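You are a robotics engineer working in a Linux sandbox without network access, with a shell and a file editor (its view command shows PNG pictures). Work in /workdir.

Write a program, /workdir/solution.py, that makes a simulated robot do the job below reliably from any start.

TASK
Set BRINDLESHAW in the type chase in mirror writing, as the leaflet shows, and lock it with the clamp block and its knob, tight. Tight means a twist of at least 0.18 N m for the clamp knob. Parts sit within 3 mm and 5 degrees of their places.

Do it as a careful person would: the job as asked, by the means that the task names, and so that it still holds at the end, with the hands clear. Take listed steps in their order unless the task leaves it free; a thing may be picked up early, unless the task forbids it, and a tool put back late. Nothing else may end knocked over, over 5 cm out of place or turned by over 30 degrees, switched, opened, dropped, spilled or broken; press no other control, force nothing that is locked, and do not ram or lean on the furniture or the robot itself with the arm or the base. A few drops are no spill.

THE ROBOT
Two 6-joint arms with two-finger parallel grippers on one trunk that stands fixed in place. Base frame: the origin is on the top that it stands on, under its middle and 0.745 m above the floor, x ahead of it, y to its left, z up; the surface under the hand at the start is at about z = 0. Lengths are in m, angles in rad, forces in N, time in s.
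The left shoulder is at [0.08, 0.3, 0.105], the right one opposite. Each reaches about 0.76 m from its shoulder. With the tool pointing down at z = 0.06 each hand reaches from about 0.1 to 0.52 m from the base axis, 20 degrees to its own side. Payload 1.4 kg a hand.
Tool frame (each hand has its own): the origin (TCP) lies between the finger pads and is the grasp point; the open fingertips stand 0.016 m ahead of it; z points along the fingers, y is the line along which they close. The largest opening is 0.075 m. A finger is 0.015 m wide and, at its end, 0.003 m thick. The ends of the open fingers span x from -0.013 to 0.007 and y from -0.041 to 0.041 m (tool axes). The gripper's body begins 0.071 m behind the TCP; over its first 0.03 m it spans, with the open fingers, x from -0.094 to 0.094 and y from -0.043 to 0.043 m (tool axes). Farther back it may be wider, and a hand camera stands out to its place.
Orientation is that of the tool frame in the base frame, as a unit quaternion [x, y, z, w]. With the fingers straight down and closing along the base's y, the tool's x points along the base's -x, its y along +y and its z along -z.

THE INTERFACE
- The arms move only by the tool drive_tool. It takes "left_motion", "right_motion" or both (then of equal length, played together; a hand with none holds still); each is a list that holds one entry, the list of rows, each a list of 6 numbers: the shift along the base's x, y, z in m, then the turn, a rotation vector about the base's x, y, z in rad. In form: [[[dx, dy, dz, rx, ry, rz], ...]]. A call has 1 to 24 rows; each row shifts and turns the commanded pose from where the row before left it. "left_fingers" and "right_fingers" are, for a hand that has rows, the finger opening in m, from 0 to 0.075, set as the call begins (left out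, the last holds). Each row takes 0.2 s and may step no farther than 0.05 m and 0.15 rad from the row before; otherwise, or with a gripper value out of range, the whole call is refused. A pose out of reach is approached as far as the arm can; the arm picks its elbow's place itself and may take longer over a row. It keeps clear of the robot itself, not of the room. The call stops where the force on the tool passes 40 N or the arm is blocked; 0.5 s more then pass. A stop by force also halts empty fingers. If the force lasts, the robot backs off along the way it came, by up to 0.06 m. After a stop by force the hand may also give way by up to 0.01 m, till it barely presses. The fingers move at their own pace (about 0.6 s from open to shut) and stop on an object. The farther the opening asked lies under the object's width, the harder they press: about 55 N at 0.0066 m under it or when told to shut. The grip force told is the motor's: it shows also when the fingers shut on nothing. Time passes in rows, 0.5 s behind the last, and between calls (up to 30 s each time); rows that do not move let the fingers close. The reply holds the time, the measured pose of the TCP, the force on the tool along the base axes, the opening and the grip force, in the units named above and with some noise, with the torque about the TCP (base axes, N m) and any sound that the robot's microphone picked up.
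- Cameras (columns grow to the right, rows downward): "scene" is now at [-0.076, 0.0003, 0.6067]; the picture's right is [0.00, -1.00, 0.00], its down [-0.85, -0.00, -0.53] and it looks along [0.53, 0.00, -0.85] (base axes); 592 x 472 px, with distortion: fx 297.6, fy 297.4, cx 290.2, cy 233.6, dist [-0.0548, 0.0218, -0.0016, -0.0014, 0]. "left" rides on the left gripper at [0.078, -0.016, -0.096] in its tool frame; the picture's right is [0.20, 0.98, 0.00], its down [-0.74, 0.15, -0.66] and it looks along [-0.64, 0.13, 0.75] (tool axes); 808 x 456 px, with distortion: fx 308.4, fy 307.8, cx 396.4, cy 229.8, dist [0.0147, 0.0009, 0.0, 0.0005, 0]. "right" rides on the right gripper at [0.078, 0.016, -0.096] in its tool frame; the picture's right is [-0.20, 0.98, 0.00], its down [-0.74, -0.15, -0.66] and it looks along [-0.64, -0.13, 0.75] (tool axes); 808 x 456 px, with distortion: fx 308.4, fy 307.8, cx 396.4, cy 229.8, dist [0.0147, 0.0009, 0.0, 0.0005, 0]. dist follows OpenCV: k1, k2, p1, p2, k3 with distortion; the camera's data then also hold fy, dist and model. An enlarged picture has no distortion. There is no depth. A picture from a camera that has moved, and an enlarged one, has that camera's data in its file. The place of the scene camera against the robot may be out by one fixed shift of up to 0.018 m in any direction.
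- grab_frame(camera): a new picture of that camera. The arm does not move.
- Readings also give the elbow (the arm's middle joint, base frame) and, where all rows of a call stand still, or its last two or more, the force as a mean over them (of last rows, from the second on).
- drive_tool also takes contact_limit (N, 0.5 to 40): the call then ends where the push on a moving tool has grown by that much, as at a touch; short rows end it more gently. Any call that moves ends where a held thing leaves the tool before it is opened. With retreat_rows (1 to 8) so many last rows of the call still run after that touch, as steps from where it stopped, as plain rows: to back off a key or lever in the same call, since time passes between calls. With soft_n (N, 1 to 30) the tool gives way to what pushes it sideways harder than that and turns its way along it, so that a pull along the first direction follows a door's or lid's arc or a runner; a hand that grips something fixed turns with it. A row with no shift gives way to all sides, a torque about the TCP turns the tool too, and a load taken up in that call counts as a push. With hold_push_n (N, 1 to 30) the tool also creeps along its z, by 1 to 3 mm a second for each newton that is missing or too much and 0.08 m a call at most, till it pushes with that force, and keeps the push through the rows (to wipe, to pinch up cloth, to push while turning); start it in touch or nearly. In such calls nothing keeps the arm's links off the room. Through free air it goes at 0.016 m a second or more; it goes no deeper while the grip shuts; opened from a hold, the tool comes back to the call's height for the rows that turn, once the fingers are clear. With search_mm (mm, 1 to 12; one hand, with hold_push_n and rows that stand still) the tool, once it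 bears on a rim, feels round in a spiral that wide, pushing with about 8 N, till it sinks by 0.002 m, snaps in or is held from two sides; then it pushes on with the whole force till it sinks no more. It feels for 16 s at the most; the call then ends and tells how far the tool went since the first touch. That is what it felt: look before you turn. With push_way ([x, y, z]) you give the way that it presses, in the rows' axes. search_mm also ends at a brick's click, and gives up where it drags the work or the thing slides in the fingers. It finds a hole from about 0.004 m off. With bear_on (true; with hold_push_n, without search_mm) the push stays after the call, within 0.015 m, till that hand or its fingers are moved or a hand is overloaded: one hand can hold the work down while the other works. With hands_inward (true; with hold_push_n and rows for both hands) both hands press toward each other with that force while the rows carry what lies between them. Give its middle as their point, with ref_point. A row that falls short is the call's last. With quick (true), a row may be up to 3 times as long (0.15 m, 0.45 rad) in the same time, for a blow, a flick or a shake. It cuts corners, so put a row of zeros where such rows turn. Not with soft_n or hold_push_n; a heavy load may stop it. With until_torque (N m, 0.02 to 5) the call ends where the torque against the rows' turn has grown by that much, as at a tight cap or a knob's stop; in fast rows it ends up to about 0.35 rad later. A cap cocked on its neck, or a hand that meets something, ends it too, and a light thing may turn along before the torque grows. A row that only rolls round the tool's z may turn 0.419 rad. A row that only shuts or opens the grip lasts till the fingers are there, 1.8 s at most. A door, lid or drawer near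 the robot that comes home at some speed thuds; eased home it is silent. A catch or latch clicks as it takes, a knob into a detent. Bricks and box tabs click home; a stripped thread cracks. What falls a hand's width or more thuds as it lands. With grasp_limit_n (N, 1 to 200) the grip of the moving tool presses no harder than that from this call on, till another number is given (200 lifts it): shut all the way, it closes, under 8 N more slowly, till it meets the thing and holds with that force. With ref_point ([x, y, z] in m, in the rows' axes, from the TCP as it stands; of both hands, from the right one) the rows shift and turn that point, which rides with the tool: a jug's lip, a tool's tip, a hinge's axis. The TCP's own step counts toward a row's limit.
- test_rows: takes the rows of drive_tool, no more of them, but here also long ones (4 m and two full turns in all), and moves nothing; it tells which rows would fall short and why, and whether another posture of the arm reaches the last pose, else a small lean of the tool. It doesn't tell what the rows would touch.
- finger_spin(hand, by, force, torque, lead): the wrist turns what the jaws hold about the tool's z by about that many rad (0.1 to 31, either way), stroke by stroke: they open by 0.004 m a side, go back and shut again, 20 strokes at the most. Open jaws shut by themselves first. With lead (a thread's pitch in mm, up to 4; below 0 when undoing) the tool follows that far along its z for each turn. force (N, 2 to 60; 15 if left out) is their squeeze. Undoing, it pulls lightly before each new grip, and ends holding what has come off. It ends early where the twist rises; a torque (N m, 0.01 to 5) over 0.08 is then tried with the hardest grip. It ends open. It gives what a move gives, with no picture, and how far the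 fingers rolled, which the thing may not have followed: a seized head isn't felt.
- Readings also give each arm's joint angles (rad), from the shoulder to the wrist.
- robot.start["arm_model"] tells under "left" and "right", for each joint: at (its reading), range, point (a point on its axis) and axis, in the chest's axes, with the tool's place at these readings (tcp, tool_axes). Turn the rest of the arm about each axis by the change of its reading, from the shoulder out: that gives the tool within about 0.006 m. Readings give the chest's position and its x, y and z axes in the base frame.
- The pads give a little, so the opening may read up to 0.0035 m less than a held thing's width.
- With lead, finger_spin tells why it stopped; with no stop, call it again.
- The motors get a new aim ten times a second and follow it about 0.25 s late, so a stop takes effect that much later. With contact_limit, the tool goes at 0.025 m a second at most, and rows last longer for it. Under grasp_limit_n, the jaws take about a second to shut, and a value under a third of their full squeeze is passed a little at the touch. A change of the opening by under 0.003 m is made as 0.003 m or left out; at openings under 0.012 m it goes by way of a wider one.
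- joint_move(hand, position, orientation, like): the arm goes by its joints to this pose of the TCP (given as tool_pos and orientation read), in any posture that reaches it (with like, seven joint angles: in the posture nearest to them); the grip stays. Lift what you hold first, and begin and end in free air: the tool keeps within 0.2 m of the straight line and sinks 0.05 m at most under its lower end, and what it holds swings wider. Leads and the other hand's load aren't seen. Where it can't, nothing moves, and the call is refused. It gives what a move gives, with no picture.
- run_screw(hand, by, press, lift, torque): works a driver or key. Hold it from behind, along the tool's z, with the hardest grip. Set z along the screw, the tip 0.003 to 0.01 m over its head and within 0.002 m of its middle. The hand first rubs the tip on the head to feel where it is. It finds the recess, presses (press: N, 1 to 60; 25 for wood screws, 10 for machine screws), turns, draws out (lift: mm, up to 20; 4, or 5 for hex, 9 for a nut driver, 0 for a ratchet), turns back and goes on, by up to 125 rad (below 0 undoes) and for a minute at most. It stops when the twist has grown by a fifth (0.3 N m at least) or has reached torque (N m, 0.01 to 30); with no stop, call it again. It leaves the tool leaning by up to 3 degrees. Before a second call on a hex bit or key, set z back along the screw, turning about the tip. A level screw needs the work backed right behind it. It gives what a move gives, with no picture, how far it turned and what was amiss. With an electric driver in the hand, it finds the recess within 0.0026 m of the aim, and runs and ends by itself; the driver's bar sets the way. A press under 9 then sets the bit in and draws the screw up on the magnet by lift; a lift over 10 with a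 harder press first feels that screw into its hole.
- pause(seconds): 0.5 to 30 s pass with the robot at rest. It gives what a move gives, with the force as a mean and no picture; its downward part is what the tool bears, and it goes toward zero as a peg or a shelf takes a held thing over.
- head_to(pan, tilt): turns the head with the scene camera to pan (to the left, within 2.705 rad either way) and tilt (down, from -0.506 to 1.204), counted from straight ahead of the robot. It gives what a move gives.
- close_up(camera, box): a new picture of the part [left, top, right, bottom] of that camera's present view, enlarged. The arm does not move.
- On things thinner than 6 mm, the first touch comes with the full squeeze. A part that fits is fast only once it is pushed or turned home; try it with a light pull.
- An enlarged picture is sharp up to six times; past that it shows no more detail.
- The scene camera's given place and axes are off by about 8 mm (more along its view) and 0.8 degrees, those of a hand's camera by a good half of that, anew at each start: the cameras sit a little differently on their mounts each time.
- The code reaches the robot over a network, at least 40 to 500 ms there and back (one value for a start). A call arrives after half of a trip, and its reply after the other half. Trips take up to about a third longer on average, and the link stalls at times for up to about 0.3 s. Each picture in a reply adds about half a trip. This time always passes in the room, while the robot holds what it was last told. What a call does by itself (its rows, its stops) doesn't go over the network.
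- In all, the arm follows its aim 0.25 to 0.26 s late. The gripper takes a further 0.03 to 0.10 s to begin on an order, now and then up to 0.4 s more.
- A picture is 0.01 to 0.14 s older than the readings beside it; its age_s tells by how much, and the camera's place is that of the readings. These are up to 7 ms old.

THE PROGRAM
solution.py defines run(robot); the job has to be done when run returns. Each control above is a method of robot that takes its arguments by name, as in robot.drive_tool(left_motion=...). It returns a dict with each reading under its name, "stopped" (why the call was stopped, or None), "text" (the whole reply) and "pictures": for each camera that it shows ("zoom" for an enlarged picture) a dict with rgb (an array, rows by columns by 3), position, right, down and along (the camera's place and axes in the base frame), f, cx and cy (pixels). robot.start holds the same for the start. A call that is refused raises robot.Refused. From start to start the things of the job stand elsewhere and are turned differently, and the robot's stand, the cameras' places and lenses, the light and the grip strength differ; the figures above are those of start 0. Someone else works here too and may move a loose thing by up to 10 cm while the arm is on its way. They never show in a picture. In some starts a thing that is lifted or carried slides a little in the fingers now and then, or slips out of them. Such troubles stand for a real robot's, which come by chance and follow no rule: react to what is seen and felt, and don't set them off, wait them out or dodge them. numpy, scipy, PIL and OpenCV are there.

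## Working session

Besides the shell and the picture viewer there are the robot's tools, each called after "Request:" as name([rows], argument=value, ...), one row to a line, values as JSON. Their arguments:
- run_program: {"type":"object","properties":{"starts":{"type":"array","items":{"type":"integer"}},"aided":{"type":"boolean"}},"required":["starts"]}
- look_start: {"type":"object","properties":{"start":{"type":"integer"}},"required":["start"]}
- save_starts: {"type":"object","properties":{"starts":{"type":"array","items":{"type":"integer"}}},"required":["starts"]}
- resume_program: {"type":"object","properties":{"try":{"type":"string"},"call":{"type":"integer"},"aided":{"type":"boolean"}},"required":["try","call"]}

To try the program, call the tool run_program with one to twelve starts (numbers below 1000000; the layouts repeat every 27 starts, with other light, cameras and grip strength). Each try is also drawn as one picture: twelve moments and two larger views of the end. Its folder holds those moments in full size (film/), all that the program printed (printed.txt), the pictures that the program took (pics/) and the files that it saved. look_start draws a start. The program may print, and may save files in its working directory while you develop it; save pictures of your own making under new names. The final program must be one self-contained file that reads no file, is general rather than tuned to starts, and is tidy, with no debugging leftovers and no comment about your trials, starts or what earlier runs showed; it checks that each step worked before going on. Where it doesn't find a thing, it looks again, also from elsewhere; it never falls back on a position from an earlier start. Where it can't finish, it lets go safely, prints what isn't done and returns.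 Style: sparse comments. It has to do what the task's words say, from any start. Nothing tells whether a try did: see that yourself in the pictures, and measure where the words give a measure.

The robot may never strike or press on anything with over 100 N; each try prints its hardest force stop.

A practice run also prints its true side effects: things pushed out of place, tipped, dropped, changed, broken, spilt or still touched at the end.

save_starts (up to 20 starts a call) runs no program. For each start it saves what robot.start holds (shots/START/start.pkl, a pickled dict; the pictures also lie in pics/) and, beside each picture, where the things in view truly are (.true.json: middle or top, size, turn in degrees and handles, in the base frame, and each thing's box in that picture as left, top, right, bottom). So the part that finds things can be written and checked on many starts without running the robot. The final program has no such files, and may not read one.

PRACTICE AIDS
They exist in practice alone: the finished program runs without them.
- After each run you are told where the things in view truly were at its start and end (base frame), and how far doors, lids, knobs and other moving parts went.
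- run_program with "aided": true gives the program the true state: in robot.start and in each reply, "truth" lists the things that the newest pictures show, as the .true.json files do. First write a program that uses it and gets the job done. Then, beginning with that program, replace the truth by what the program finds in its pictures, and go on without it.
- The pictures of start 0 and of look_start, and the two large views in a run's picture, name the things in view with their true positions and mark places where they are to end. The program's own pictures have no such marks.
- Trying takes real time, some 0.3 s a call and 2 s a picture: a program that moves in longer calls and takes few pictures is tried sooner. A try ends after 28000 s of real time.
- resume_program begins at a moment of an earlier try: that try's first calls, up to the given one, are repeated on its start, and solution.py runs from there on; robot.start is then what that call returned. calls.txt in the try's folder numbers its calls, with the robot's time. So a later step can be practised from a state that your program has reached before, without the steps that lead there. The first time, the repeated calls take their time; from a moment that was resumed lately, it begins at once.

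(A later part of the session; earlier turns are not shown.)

View /workdir/v/a.png

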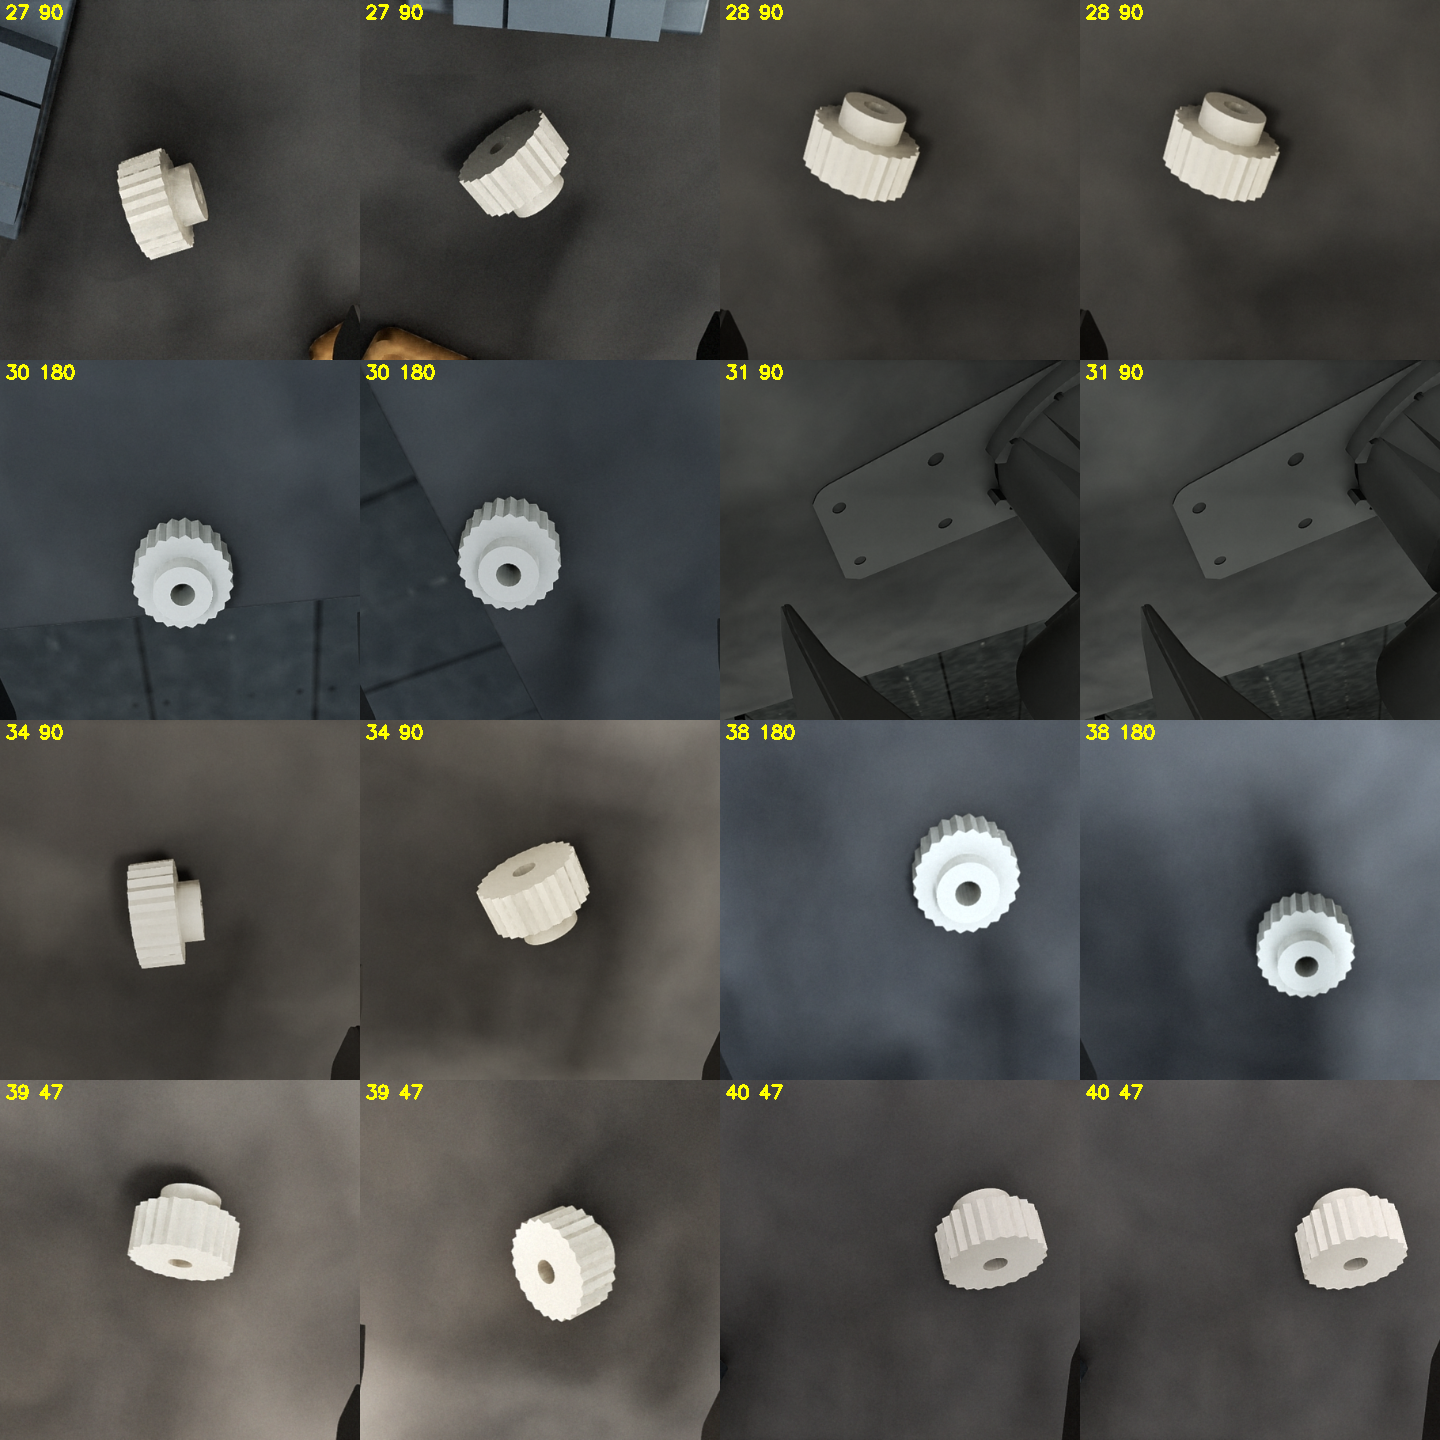

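```bash
cd /workdir; ls; cat build.sh; mkdir -p src_v6; cp src/*.py src_v6/; wc src/*.py
```

```text
an1.pkl
an1.py
an10.py
an11.py
an12.py
an13.py
an14.py
an15.py
an16.py
an17.py
an18.py
an19.py
an2.py
an20.py
an21.py
an22.py
an23.py
an24.py
an25.py
an26.py
an27.py
an28.py
an29.py
an3.py
an30.py
an31.py
an32.py
an33.py
an34.py
an35.py
an36.py
an37.py
an38.py
an39.py
an4.py
an40.py
an41.py
an42.py
an43.py
an44.py
an45.py
an46.py
an47.py
an48.py
an49.py
an5.py
an50.py
an51.py
an52.py
an53.py
an54.py
an6.py
an7.py
an8.py
an9.py
blocks.pkl
build.sh
calib0.py
calib1.py
calib2.py
calib3.py
calib4.py
calib5.py
calib6.py
calib7.py
calib8.py
cap
cap.py
cards.pkl
dev.py
devutil.py
ed.py
fallen.pkl
feas.py
lay.py
layouts.pkl
mont.py
o0.txt
o1.txt
offline.py
pics
plot.py
replay.py
runs
shots
sol_dev020.py
sol_v2.py
solution.py
src
src_old
src_v1
src_v2
src_v3
src_v4
src_v5
start0
t1.py
tr.npy
v
#!/bin/sh
cd /workdir/src && cat kin.py view.py track.py models.py solids.py find.py world.py sight.py "$@" devlog.py > ../solution.py && cd .. && python3 -c "import ast;ast.parse(open('solution.py').read())"
   114    416   3813 src/devlog.py
    28    108    973 src/droptest.py
    21    136   1230 src/e1.py
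    24    133   1051 src/e10.py
    52    231   2391 src/e11.py
    61    432   3097 src/e2.py
    29    192   1475 src/e3.py
    32    190   1331 src/e4.py
   182    970   7972 src/e5.py
    34    344   1837 src/e6.py
    48    297   2338 src/e7.py
    34    124   1189 src/e8.py
    52    247   2293 src/e9.py
    60    273   2300 src/exparm.py
   143   1037   7903 src/find.py
   553   2950  26068 src/job.py
    75    390   2484 src/kin.py
   276   1927  13304 src/models.py
     2      5     34 src/parts.py
   248   1819  12904 src/plan.py
   295   2007  16187 src/sight.py
    70    440   3087 src/solids.py
   142    970   6987 src/track.py
    56    330   2465 src/view.py
   304   1518  13105 src/world.py
  2935  17486 137818 total
```

```bash
cd /workdir; cat src/kin.py src/view.py src/track.py src/models.py
```

```text
import math
from collections import Counter, namedtuple
from contextlib import suppress
from copy import copy
from functools import lru_cache
from itertools import permutations, takewhile

import cv2
import numpy as np
from scipy.ndimage import gaussian_filter1d, maximum_filter1d
from scipy.spatial.transform import Rotation

MM = 0.001
SIDE = {"left": 1.0, "right": -1.0}
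SHOULDER_R, SHOULDER_Z = 0.02, 0.105
UPPER, FORE, FORE_BEND, WRIST = 0.264, 0.25224, 0.2402, 0.0739
TCP_X, TCP_Z = 0.0441, 0.1663
Q_LOW = np.array([-2.583, -1.535, 0.26, -1.535, 0.035, -2.059])
Q_HIGH = np.array([3.019, 2.059, 3.054, 1.535, 3.106, 2.059])


def rot(v):
    return cv2.Rodrigues(np.asarray(v, float))[0]


def rotvec(m):
    return Rotation.from_matrix(m[:3, :3]).as_rotvec()


def pose(p=(0, 0, 0), r=(0, 0, 0)):
    t = np.eye(4)
    t[:3, :3] = r if np.ndim(r) == 2 else rot(r)
    t[:3, 3] = p
    return t


def inv(t):
    return pose(-t[:3, :3].T @ t[:3, 3], t[:3, :3].T)


def apply(t, p):
    return np.asarray(p, float) @ t[:3, :3].T + t[:3, 3]


def chain(hand, q):
    s = SIDE[hand]
    base = pose((0.06, 0.3 * s, SHOULDER_Z), (0, 0, -s * q[0]))
    upper = base @ pose((SHOULDER_R, 0, 0), (0, q[1], 0))
    fore = upper @ pose((0, 0, UPPER), (0, q[2], 0))
    wrist = fore @ pose((-FORE * math.sin(FORE_BEND), 0, FORE * math.cos(FORE_BEND)), (0, q[3], 0))
    swing = wrist @ pose((0, 0, WRIST), (-s * (q[4] - math.pi / 2), 0, 0))
    roll = swing @ pose(r=(0, 0, -s * q[5]))
    return base, upper, fore, wrist, swing, roll, roll @ pose((TCP_X, 0, TCP_Z))


def forward(hand, q):
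    return chain(hand, q)[-1]


def inverse(hand, t):
    """The joints for a tool pose; the arm is stretched out if the pose is beyond its reach."""
    s = SIDE[hand]
    w = apply(t, (-TCP_X, 0, -TCP_Z)) - (0.06, 0.3 * s, SHOULDER_Z)
    heading = math.atan2(w[1], w[0])
    m = rot((0, 0, -heading)) @ t[:3, :3]
    pitch = math.atan2(m[0, 2], m[2, 2]) % (2 * math.pi)
    swing = -math.asin(np.clip(m[1, 2], -1, 1))
    roll = math.atan2(m[1, 0], m[1, 1])
    r = math.hypot(w[0], w[1]) - SHOULDER_R - WRIST * math.sin(pitch)
    z = w[2] - WRIST * math.cos(pitch)
    c = np.clip((r * r + z * z - UPPER ** 2 - FORE ** 2) / (2 * UPPER * FORE), -1, 1)
    bend = math.acos(c)
    lift = math.atan2(r, z) - math.atan2(FORE * math.sin(bend), UPPER + FORE * c)
    elbow = bend + FORE_BEND
    return np.array([-s * heading, lift, elbow, pitch - lift - elbow, math.pi / 2 - s * swing, -s * roll])


class View:
    """A picture, seen from where its camera is believed to be."""

    def __init__(self, pic, camera):
        self.camera = camera
        self.rgb = np.asarray(pic["rgb"], np.float32)
        self.root = np.sqrt(self.rgb + 8)
        self.h, self.w = self.rgb.shape[:2]
        self.f = np.array([pic["f"], pic.get("fy", pic["f"])])
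        self.c = np.array([pic["cx"], pic["cy"]])
        self.dist = np.array(pic.get("dist", np.zeros(5)), float)
        self.hidden = np.zeros((self.h, self.w), np.float32)

    @property
    def eye(self):
        return self.camera.eye

    def pixels(self, p):
        z = np.maximum(p[..., 2], 1e-3)
        x, y = p[..., 0] / z, p[..., 1] / z
        k1, k2, p1, p2 = self.dist[:4]
        r = np.minimum(x * x + y * y, 4.0)
        g = 1 + k1 * r + k2 * r * r
        return np.stack([x * g + 2 * p1 * x * y + p2 * (r + 2 * x * x),
                         y * g + p1 * (r + 2 * y * y) + 2 * p2 * x * y], -1) * self.f + self.c

    def project(self, p):
        return self.pixels(apply(inv(self.eye), p))

    def on_level(self, uv, z):
        k = np.array([[self.f[0], 0, self.c[0]], [0, self.f[1], self.c[1]], [0, 0, 1]])
        xy = cv2.undistortPoints(np.asarray(uv, float).reshape(-1, 1, 2), k, self.dist).reshape(-1, 2)
        eye = self.eye
        d = np.column_stack([xy, np.ones(len(xy))]) @ eye[:3, :3].T
        return eye[:3, 3] + d * ((z - eye[2, 3]) / np.minimum(d[:, 2], -1e-3))[:, None]

    def inside(self, uv, margin=0.0):
        u, v = uv[..., 0], uv[..., 1]
        return (u > margin) & (u < self.w - 1 - margin) & (v > margin) & (v < self.h - 1 - margin)

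    def sample(self, uv, image):
        uv = np.clip(uv, -1e4, 1e4).astype(np.float32)
        return cv2.remap(image, uv[..., 0], uv[..., 1], cv2.INTER_LINEAR)

    def colours(self, points, blur=0.0):
        """The colours at a grid of points in the room, and which of them are in view."""
        uv = self.project(points)
        rgb = cv2.GaussianBlur(self.rgb, (0, 0), blur) if blur > 0.5 else self.rgb
        return self.sample(uv, rgb), self.inside(uv, 1) & (self.sample(uv, self.hidden) < 0.5)

    def hide(self, solids):
        uv = np.stack(np.meshgrid(np.arange(2, self.w, 5), np.arange(2, self.h, 5)), -1)
        hit = shadowed(self.on_level(uv, 0.02), self.eye[:3, 3], solids).reshape(uv.shape[:2])
        self.hidden = np.maximum(self.hidden, cv2.resize(hit.astype(np.float32), (self.w, self.h)))


# Edge samples are rows of (point, tangent, colour change to the tangent's left; zeros for any change).
def edge(a, b, step, change=(0, 0, 0), trim=0.0008):
    a, b = np.asarray(a, float), np.asarray(b, float)
    length = np.linalg.norm(b - a)
    n = max(int((length - 2 * trim) / step), 0) + 1
    way = (b - a) / length
    s = (np.arange(n) + 0.5) / n * (length - 2 * trim) + trim
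    return np.column_stack([a + s[:, None] * way, np.tile(np.r_[way, change], (n, 1))])


def shadowed(points, eye, boxes):
    hit = np.zeros(len(points), bool)
    for frame, low, high in boxes:
        back = inv(frame)
        p = apply(back, points)
        d = apply(back, eye) - p
        d[np.abs(d) < 1e-9] = 1e-9
        a, b = (np.asarray(low) - p) / d, (np.asarray(high) - p) / d
        near, far = np.minimum(a, b).max(1), np.maximum(a, b).min(1)
        hit |= (near < far) & (far > 0) & (near < 1)
    return hit


def shifted(t, d, pivot):
    """The pose t after a small shift and turn d, in its own axes and about pivot."""
    m = rot(d[3:])
    return t @ pose(d[:3] + pivot - m @ pivot, m)


def difference(a, b, pivot):
    d = inv(a) @ b
    return np.r_[apply(d, pivot) - pivot, rotvec(d)]


class Scan:
    """Edge strength across each model edge, and how the edges move with the pose."""
    STEP, GRAIN = 0.5, 0.06

    def __init__(self, view, model, t, pivot, cov, widest):
        seen = inv(view.eye) @ t
        e = model(inv(seen)[:3, 3])
        p = apply(seen, e[:, :3])
        uv = view.pixels(p)
        keep = view.inside(uv, 4) & (p[:, 2] > 0.03)
        if keep.any():
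            keep &= view.sample(uv[None], view.hidden)[0] < 0.5
        e, p, uv = e[keep], p[keep], uv[keep]
        self.count, self.crosswise = len(e), np.abs(e[:, 3]) < 0.9
        if not self.count:
            return
        grad = np.stack([view.pixels(p + 1e-5 * seen[:3, k]) - uv for k in range(3)], -1) / 1e-5
        along = np.einsum("nik,nk->ni", grad, e[:, 3:6])
        along /= np.linalg.norm(along, axis=1, keepdims=True) + 1e-9
        self.normal = np.column_stack([along[:, 1], -along[:, 0]])
        g = np.einsum("ni,nik->nk", self.normal, grad)
        self.jac = np.column_stack([g, np.cross(e[:, :3] - pivot, g)])
        self.scale = np.median(np.linalg.norm(g, axis=1))
        spread = np.sqrt(np.einsum("ni,ij,nj->n", self.jac, cov, self.jac))
        self.half = int(np.clip(3 * np.percentile(spread, 97), 3, widest) / self.STEP) + 4
        s = np.arange(-self.half, self.half + 1) * self.STEP
        line = uv[:, None] + self.normal[:, None] * s[:, None]
        colour = sum(view.sample(line + along[:, None] * k, view.root) for k in (-1.5, 0, 1.5)) / 3
        change = gaussian_filter1d(colour, 1.6, axis=1, order=1, mode="nearest") / self.STEP
        signed = np.maximum(np.einsum("nsc,nc->ns", change, e[:, 6:9]), 0)
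        strength = np.where(e[:, 6:9].any(1)[:, None], signed, np.linalg.norm(change, axis=2) / 1.7)
        shown = view.inside(line, 2) & (view.sample(line, view.hidden) < 0.5)
        a, b, c = strength[:, :-2], strength[:, 1:-1], strength[:, 2:]
        self.peak = np.where((b > a) & (b >= c) & shown[:, 1:-1], b * b / (b * b + self.GRAIN ** 2), 0)
        self.peak[self.peak < 0.25] = 0
        self.offset = s[1:-1] + self.STEP * 0.5 * (a - c) / np.minimum(a - 2 * b + c, -1e-6)
        self.peak *= np.sqrt(b / (maximum_filter1d(b, 11, axis=1) + 1e-6))

    def field(self, blur):
        s = (np.arange(self.peak.shape[1]) - self.half + 1) * self.STEP
        out = np.zeros_like(self.peak)
        rows = np.arange(self.count)
        for j in np.argsort(-self.peak, axis=1)[:, :8].T:
            bump = np.exp(-0.5 * ((s - self.offset[rows, j][:, None]) / blur) ** 2)
            out = np.maximum(out, self.peak[rows, j][:, None] * bump)
        return out

    def score(self, field, d):
        j = np.rint(d @ self.jac.T / self.STEP).astype(int) + self.half - 1
        return field[np.arange(self.count), np.clip(j, 0, field.shape[1] - 1)].sum(1)

    def match(self, d, blur):
        miss = self.offset - (self.jac @ d)[:, None]
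        w = self.peak * np.exp(-0.5 * np.minimum((miss / blur) ** 2, 60))
        j = w.argmax(1)
        rows = np.arange(self.count)
        return miss[rows, j], w[rows, j]


# Support is the share of the edges that were found; ends is that share of those which cross the model's x.
Fit = namedtuple("Fit", "pose info pull support ends count")


def track(views, model, t, cov, pivot=(0, 0, 0), widest=30, rounds=3):
    """Fits a model's edges to pictures, from the pose t with covariance cov."""
    pivot = np.asarray(pivot, float)
    rng = np.random.default_rng(0)
    first, prior, open_cov = t, np.linalg.inv(cov), cov
    for turn in range(rounds):
        scans = [s for s in (Scan(v, model, t, pivot, open_cov, widest) for v in views) if s.count]
        count = sum(s.count for s in scans)
        if count < 8:
            return Fit(first, np.zeros((6, 6)), np.zeros(6), 0.0, 0.0, count)
        gone = difference(first, t, pivot)
        worth = min(1.0, 40 / count)
        best, cloud = np.zeros(6), open_cov
        for _ in range(7):
            spread = np.median(np.concatenate([np.einsum("ni,ij,nj->n", s.jac, cloud, s.jac) for s in scans])) ** 0.5
            if spread < 0.7:
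                break
            d = best + rng.standard_normal((700, 6)) @ np.linalg.cholesky(cloud).T
            d[0] = best
            value = worth * sum(s.score(s.field(max(0.9, 0.35 * spread)), d) for s in scans)
            value -= 0.15 * np.einsum("ni,ij,nj->n", d + gone, prior, d + gone)
            top = d[np.argsort(-value)[:30]]
            best = top[:4].mean(0)
            cloud = 0.85 * (top - best).T @ (top - best) / len(top) + 0.1 * cloud
        if turn < rounds - 1:
            fields = [s.field(1.0) for s in scans]
            steps = np.linspace(-3, 3, 121)[:, None]
            for way in np.diag(np.sqrt(np.diag(open_cov))):
                d = best + steps * way
                value = worth * sum(s.score(f, d) for s, f in zip(scans, fields))
                best = d[np.argmax(value - 0.15 * np.einsum("ni,ij,nj->n", d + gone, prior, d + gone))]
        for blur in (2.0, 1.5, 1.2, 1.0, 0.8, 0.8):
            info, pull = np.zeros((6, 6)), np.zeros(6)
            for s in scans:
                miss, w = s.match(best, blur)
                info += (s.jac.T * w) @ s.jac * worth / 0.25
                pull += s.jac.T @ (w * miss) * worth / 0.25
            best = best + np.linalg.solve(info + prior, pull - prior @ (best + gone))
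        t = shifted(t, best, pivot)
        open_cov = np.linalg.inv(info / 300 + prior) + 0.15 * np.diag(np.diag(cov)) * (turn == 0)
    found = np.concatenate([s.match(best, math.hypot(0.8, 0.15 * MM * s.scale))[1] for s in scans])
    ends = found[np.concatenate([s.crosswise for s in scans])]
    return Fit(t, info, prior @ difference(first, t, pivot), found.mean(), ends.sum() / max(len(ends), 8), count)


# Part frames: origin under the middle, x along the line of type (away from the stud), z up.
DEPTH, SHOULDER, FACE = 21.0 * MM, 21.2 * MM, 23.6 * MM
WIDTH = {c: w * MM for c, w in dict(B=13.7, R=14.4, I=9.6, N=15.8, D=15.3, L=12.7, E=13.2, S=14.2, H=15.0,
                                    A=17.5, W=21.0, T=15.0, C=16.2).items()}
GLYPHS = {
    "B": "0,83 -18,78 -34,67 -43,52 -45,30 -42,21 -33,6 -47,-8 -53,-26 -53,-39 -44,-62 -31,-75 -16,-81 -4,-83 53,-83"
         " 53,83|-22,-18 -10,-10 27,-9 27,-57 -8,-57 -19,-51 -27,-36|-16,48 -4,57 27,57 27,17 -4,17 -15,25 -19,38",
    "R": "57,83 -6,83 -24,75 -39,62 -49,40 -49,26 -46,14 -34,-4 -16,-16 -57,-83 -27,-83 11,-19 31,-19 31,-83 57,-83"
         "|-18,47 -5,57 31,57 31,7 0,7 -14,13 -23,30",
    "I": "-33,83 -33,57 -13,57 -13,-57 -33,-57 -33,-83 33,-83 33,-57 13,-57 13,57 33,57 33,83",
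    "N": "-63,83 -63,-83 -43,-83 37,30 37,-83 63,-83 63,83 43,83 -37,-30 -37,83",
    "D": "-20,73 -36,61 -47,47 -58,24 -61,0 -58,-24 -47,-47 -36,-61 -20,-73 -2,-81 16,-83 61,-83 61,83 16,83 -2,81"
         "|35,57 35,-57 6,-56 -10,-49 -26,-33 -35,-8 -35,8 -26,33 -10,49 6,56",
    "L": "48,83 22,83 22,-57 -48,-57 -48,-83 48,-83",
    "E": "-51,83 -51,57 25,57 25,16 -36,16 -36,-10 25,-10 25,-57 -51,-57 -51,-83 51,-83 51,83",
    "S": "0,83 -16,81 -32,74 -53,56 -35,37 -18,52 0,57 18,52 28,40 28,30 17,17 -16,11 -33,3 -45,-6 -52,-19 -56,-36"
         " -52,-51 -42,-66 -31,-75 -16,-81 0,-83 16,-81 32,-74 53,-56 35,-37 18,-52 0,-57 -18,-52 -28,-40 -28,-30"
         " -17,-17 16,-11 33,-3 45,6 52,19 56,36 52,51 42,66 31,75 16,81",
    "H": "-59,83 -59,-83 -33,-83 -33,-13 33,-13 33,-83 59,-83 59,83 33,83 33,13 -33,13 -33,83",
    "A": "-14,83 -72,-83 -45,-83 -30,-41 30,-41 45,-83 72,-83 14,83|0,44 21,-15 -21,-15",
    "W": "90,83 63,83 38,-26 8,76 -8,76 -38,-26 -63,83 -90,83 -51,-83 -28,-83 0,11 28,-83 51,-83",
    "T": "-59,83 -59,57 -13,57 -13,-83 13,-83 13,57 59,57 59,83",
    "C": "-10,83 -36,78 -67,57 -53,36 -25,54 -9,57 9,53 22,44 34,29 40,10 40,-10 34,-29 22,-44 9,-53 -9,-57 -25,-54"
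         " -53,-36 -67,-57 -36,-78 -10,-83 17,-78 41,-62 58,-41 66,-14 66,14 58,41 41,62 17,78",
}
CHASE_END, CHASE_SIDE, FLOOR = 124.5 * MM, 34.9 * MM, 12.4 * MM
WALL_TOP, WALL_OUT, WALL_IN, BEVEL, CHANNEL_END = 22.4 * MM, 23.07 * MM, 10.95 * MM, 1.2 * MM, 113.42 * MM
STUD_X, STUD_TOP, STUD_R = -97.5 * MM, 39.75 * MM, 3.0 * MM
BLOCK, HOLE_X, HOLE_R = np.array([60.0, 21.0, 20.7]) * MM, -15.05 * MM, 3.65 * MM
BLOCK_SIDE = tuple((x * MM, z * MM) for x, z in ((-30, 0), (-30, 20.7), (30, 20.7), (30, 8.7), (26, 0)))
KNOB_R, KNOB_ROOT, KNOB_BORE, KNOB_TEETH = 14.5 * MM, 13.45 * MM, 3.43 * MM, 24
KNOB_NECK, KNOB_H, PITCH = 6.0 * MM, 18.0 * MM, 1.0 * MM

ANY, DARKER, WARMER = (0, 0, 0), (-0.33, -0.34, -0.33), (0.8, 0, -0.6)
OFF_BLUE, OFF_RED, OFF_BRASS = (0.3, 0, -1.1), (-0.8, 0.4, 0), (-0.6, -0.2, 0.8)

# A fallen part is named with the number of its lie: on one of four sides, upside down, or still upright.
# A quarter turn about -y takes it from a side to upright, and from upside down to side 1.
LIES = [rot((0, pitch * math.pi / 2, 0)) @ rot((0, 0, turn * math.pi / 2))
        for pitch, turn in ((1, 0), (1, 1), (1, 2), (1, 3), (2, 1), (0, 0))]


def part_of(name):
    return name.rstrip("012345")


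def fallen(name):
    return name != part_of(name)


def size_of(name):
    if fallen(name):
        return np.abs(LIES[int(name[-1])]) @ size_of(part_of(name))
    if name in WIDTH:
        return np.array([WIDTH[name], DEPTH, FACE])
    return {"block": BLOCK, "knob": np.array([2 * KNOB_R, 2 * KNOB_R, KNOB_H])}[name]


def lying(name):
    """The part's own frame in the frame of its lie."""
    m = LIES[int(name[-1])]
    return pose((0, 0, size_of(name)[2] / 2) - m[:, 2] * size_of(part_of(name))[2] / 2, m)


def body_middle(name):
    return apply(lying(name), (0, 0, min(size_of(part_of(name))[2], SHOULDER) / 2))


def clockwise(xy):
    xy = np.asarray(xy, float)
    return xy if (xy[:, 0] * np.roll(xy[:, 1], -1) - xy[:, 1] * np.roll(xy[:, 0], -1)).sum() < 0 else xy[::-1]


def loop(xy, z, step, change, trim=0.0008):
    p = np.column_stack([xy, np.full(len(xy), z)])
    return np.vstack([edge(a, b, step, change, min(trim, 0.3 * np.linalg.norm(b - a)))
                      for a, b in zip(p, np.roll(p, -1, 0))])


def oblong(a, b):
    return np.array([(a, b), (a, -b), (-a, -b), (-a, b)])


def ring(x, radius, n):
    a = -2 * math.pi * np.arange(n) / n
    return np.column_stack([x + radius * np.cos(a), radius * np.sin(a)])


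def faces_eye(e, eye):
    return (eye[1] - e[:, 1]) * e[:, 3] - (eye[0] - e[:, 0]) * e[:, 4] > 0


@lru_cache(None)
def prism(profile, depth, step):
    """A convex profile in x and z, drawn out along y: for each face and neighbour, their normals and the edge between."""
    corners = np.array([(x, y, z) for x, z in profile for y in (-depth / 2, depth / 2)])
    sides = np.diff(corners[::2], axis=0, append=corners[:1])
    normals = np.vstack([(0, 1, 0), (0, -1, 0), np.cross(sides, (0, 1, 0)) / np.linalg.norm(sides, axis=1)[:, None]])
    faces = [(n, np.isclose(corners @ n, (corners @ n).max())) for n in normals]
    return [(n, m, edge(*sorted(corners[a & b], key=np.cross(m, n).dot), step))
            for (n, a), (m, b) in permutations(faces, 2) if (a & b).sum() == 2]


def prism_edges(profile, depth, eye, step, outline, crease):
    """The edges in view; outline(normal) and crease(normal, neighbour's) give their colour change, or None."""
    out = [np.zeros((0, 9))]
    for n, m, e in prism(profile, depth, step):
        shown, beside = np.array([n, m]) @ (eye - e[0, :3]) > 0.04 * np.linalg.norm(eye)
        change = shown and (crease(n, m) if beside else outline(n))
        if change:
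            out.append(e + np.r_[np.zeros(6), change])
    return np.vstack(out)


def any_crease(n, m):
    return ANY if tuple(n) > tuple(m) else None


def box_edges(size, eye, top, side):
    x, y, z = size
    return prism_edges(((-x / 2, 0), (-x / 2, z), (x / 2, z), (x / 2, 0)), y, eye, 1.8 * MM,
                       lambda n: top if n[2] > 0.5 else side, lambda n, m: top if n[2] > 0.5 else None)


@lru_cache(None)
def glyph(letter):
    parts = [np.array([p.split(",") for p in part.split()], float) * 0.1 * MM for part in GLYPHS[letter].split("|")]
    return [clockwise(p)[::-1 if k else 1] for k, p in enumerate(parts)]


@lru_cache(None)
def glyph_ink(letter):
    ink = np.zeros((260, 260), np.uint8)
    cv2.fillPoly(ink, [np.rint((p / MM * 10 + 130) * 8).astype(np.int32) for p in glyph(letter)], 1, shift=3)
    return ink


@lru_cache(None)
def glyph_rim(letter):
    return np.vstack([loop(p, FACE, 1.8 * MM, DARKER, 0.5 * MM) for p in glyph(letter)])


def letter_edges(letter, eye):
    body = box_edges((WIDTH[letter], DEPTH, SHOULDER), eye, WARMER, OFF_BRASS)
    if eye[2] < FACE + 0.2 * np.linalg.norm(eye):
        return body
    rim = glyph_rim(letter).copy()
    rim[faces_eye(rim, eye), 2] = SHOULDER
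    e = np.vstack([rim, body])
    # Keep the samples whose outer side is not covered by the raised letter.
    p = e[:, :3] + 0.35 * MM * np.column_stack([-e[:, 4], e[:, 3], np.zeros(len(e))])
    free = np.ones(len(e), bool)
    for z in np.linspace(SHOULDER, FACE, 4):
        q = p + (eye - p) * ((z - p[:, 2]) / (eye[2] - p[:, 2]))[:, None]
        j = np.clip(np.rint(q[:, :2] / MM * 10 + 130).astype(int), 0, 259)
        free &= glyph_ink(letter)[j[:, 1], j[:, 0]] == 0
    return e[free]


def tumbled_letter_edges(letter, eye):
    x = WIDTH[letter] / 2
    body = prism_edges(((-x, 0), (-x, SHOULDER), (x, SHOULDER), (x, 0)), DEPTH, eye, 1.8 * MM,
                       lambda n: ANY if n[2] > 0.5 else OFF_BRASS, any_crease)
    rim = glyph_rim(letter)
    if eye[2] > FACE + 0.25 * np.linalg.norm(eye):
        return np.vstack([body, rim * np.repeat((1, 1, 0), 3)])
    # From the side, the nearest walls of the raised letter show as a light strip.
    p = (rim[:, 0] + 1j * rim[:, 1]) * np.exp(-1j * math.atan2(eye[1], eye[0]))
    rim = rim[faces_eye(rim, eye) & ~((np.abs(p.imag - p.imag[:, None]) < MM) & (p.real - p.real[:, None] > 1.5 * MM)).any(1)]
    strip = np.vstack([rim * np.repeat((1, 1, -1), 3), rim - (FACE - SHOULDER) * np.eye(9)[2]])
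    solid = np.eye(4), (-x, -DEPTH / 2, 0), (x, DEPTH / 2, SHOULDER - MM / 10)
    return np.vstack([body, strip[~shadowed(strip[:, :3], eye, [solid])]])


def fallen_edges(name, eye):
    """Samples that crowd together in the picture are thinned out, so that the lies can be compared."""
    t, part = lying(name), part_of(name)
    e = (tumbled_letter_edges if part in WIDTH else edges_of)(part, apply(inv(t), eye))
    e = np.column_stack([apply(t, e[:, :3]), e[:, 3:6] @ t[:3, :3].T, e[:, 6:]])
    flat = np.cross(e[:, :3], eye) / np.linalg.norm(eye)
    return e[~np.tril(np.linalg.norm(flat[:, None] - flat, axis=2) < 0.7 * MM, -1).any(1)]


def block_edges(eye):
    e = prism_edges(BLOCK_SIDE, BLOCK[1], eye, 2.5 * MM, lambda n: OFF_RED, any_crease)
    if min(eye[2], BLOCK[2] - eye[2]) > 0:
        return e
    above = eye[2] > 0
    return np.vstack([e, loop(ring(HOLE_X, HOLE_R, 20)[::-1 if above else 1], BLOCK[2] * above, 1, (-1, 0, 0))])


def post_edges(x, radius, low, high, eye, step):
    way = np.array([eye[0] - x, eye[1], 0]) / (math.hypot(eye[0] - x, eye[1]) + 1e-9)
    side = np.array([-way[1], way[0], 0]) * radius
    a, b = np.array([x, 0, low]), np.array([x, 0, high])
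    return np.vstack([edge(b + side, a + side, step, DARKER), edge(a - side, b - side, step, DARKER)])


def knob_edges(eye):
    star = ring(0, 1.0, 2 * KNOB_TEETH) * np.tile([KNOB_R, KNOB_ROOT], KNOB_TEETH)[:, None]
    top, foot = loop(star, KNOB_H, 1, DARKER), loop(star, KNOB_NECK, 1, DARKER)
    toward = eye[:2] / (np.linalg.norm(eye[:2]) + 1e-9)
    foot = foot[faces_eye(foot, eye) & (foot[:, :2] @ toward > 0.6 * KNOB_R)]
    return np.vstack([top, foot, loop(ring(0, KNOB_BORE, 20)[::-1], KNOB_H, 1, DARKER)])


def stud_edges(eye, low=FLOOR):
    return np.vstack([post_edges(STUD_X, STUD_R * 0.95, low + MM, STUD_TOP - MM, eye, 1.5 * MM),
                      loop(ring(STUD_X, 2 * MM, 10), STUD_TOP, 1, ANY)])


@lru_cache(None)
def chase_rims():
    def rim(a, b, z, change, inward=False):
        c = oblong(a, b)[::-1 if inward else 1]
        return np.vstack([edge((*p, z), (*q, z), 1.6 * MM if p[0] == q[0] else 5 * MM, change)
                          for p, q in zip(c, np.roll(c, -1, 0))])
    base = rim(CHASE_END, CHASE_SIDE, FLOOR, OFF_BLUE)
    return (base[np.abs(base[:, 1]) > WALL_OUT + MM], rim(CHASE_END, WALL_OUT, WALL_TOP, OFF_BLUE),
            rim(CHANNEL_END + BEVEL, WALL_IN + BEVEL, WALL_TOP, ANY, True),
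            rim(CHANNEL_END, WALL_IN, WALL_TOP - BEVEL, DARKER, True))


def chase_edges(eye):
    base, wall, upper, lower = chase_rims()
    walls = [(np.eye(4), (-CHASE_END, -WALL_OUT - MM, FLOOR), (CHASE_END, WALL_OUT + MM, WALL_TOP))]
    bevel = np.column_stack([-lower[:, 4], lower[:, 3], np.ones(len(lower))])
    return np.vstack([base[~shadowed(base[:, :3], eye, walls)], wall, upper,
                      lower[((eye - lower[:, :3]) * bevel).sum(1) > 0], stud_edges(eye)])


def card_edges(eye):
    corners = apply(CARD_FACE, np.array([(-0.5, 0, 0), (-0.5, 0, 1), (0.5, 0, 1), (0.5, 0, 0)]) * (CARD_WIDTH, 0, CARD_SLANT))
    return np.vstack([edge(a, b, 0.01, DARKER) for a, b in zip(corners, np.roll(corners, -1, 0))])


def edges_of(name, eye):
    if name in WIDTH:
        return letter_edges(name, eye)
    if fallen(name):
        return fallen_edges(name, eye)
    return {"block": block_edges, "knob": knob_edges, "chase": chase_edges, "card": card_edges}[name](eye)


# A finger in the tool frame, y counted outward from its pad.
TIP, PAD_FRONT, PAD_BACK, BACK_SLOPE = 15.5 * MM, 5.3 * MM, -5.1 * MM, 0.84
FINGER_HULLS = np.array([
    [(6.5, -0.3, 15.8), (6.5, 3.2, 15), (-5.3, -0.3, 15.6), (-5.3, 3.2, 15), (6.5, 0, -8), (6.5, 7.3, -8),
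     (-25, 0, -8), (-25, 8, -8)],
    [(6.5, 0, -8), (6.5, 7.3, -8), (-25, 0, -8), (-25, 8, -8), (7, 0, -64), (7, 26, -56), (-62, 0, -52),
     (-62, 30, -56)]]) * MM


def nominal_lens(hand):
    s = SIDE[hand]
    along, right = np.array([-0.6432, 0.1332 * s, 0.7540]), np.array([0.2026 * s, 0.9793, 0])
    u, _, v = np.linalg.svd(np.column_stack([right, np.cross(along, right), along]))
    return pose((0.0783, -0.0162 * s, -0.0961), u @ v)


def finger_edges(opening):
    lines = (((6.4, 3.17, 12.5), (6.4, 5.9, -2.7), 1.1), ((-4.3, 0.03, 15.3), (4.5, 0.03, 15.5), 1.5),
             ((-21.3, 0.03, -4.0), (-6.7, 0.03, 13.2), 2.2), ((6.4, 1.2, 14.65), (6.4, 2.8, 14.65), 0.5))
    return np.vstack([edge(*[np.array((x * MM, s * (opening / 2 + y * MM), z * MM)) for x, y, z in (a, b)],
                           step * MM, ANY, 0) for a, b, step in lines for s in (1, -1)])


def finger_mask(view, tool, opening):
    mask = np.zeros((view.h, view.w), np.float32)
    shapes = [hull * (1, s, 1) + (0, s * opening / 2, 0) for hull in FINGER_HULLS for s in (1, -1)]
    shapes.append(np.array([(x, y, z) for x in (-0.09, 0.012) for y in (-0.06, 0.06) for z in (-0.056, -0.08)]))
    for shape in shapes:
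        cv2.fillConvexPoly(mask, cv2.convexHull(np.rint(view.project(apply(tool, shape))).astype(np.int32)), 1.0)
    return cv2.dilate(mask, np.ones((5, 5)))
```

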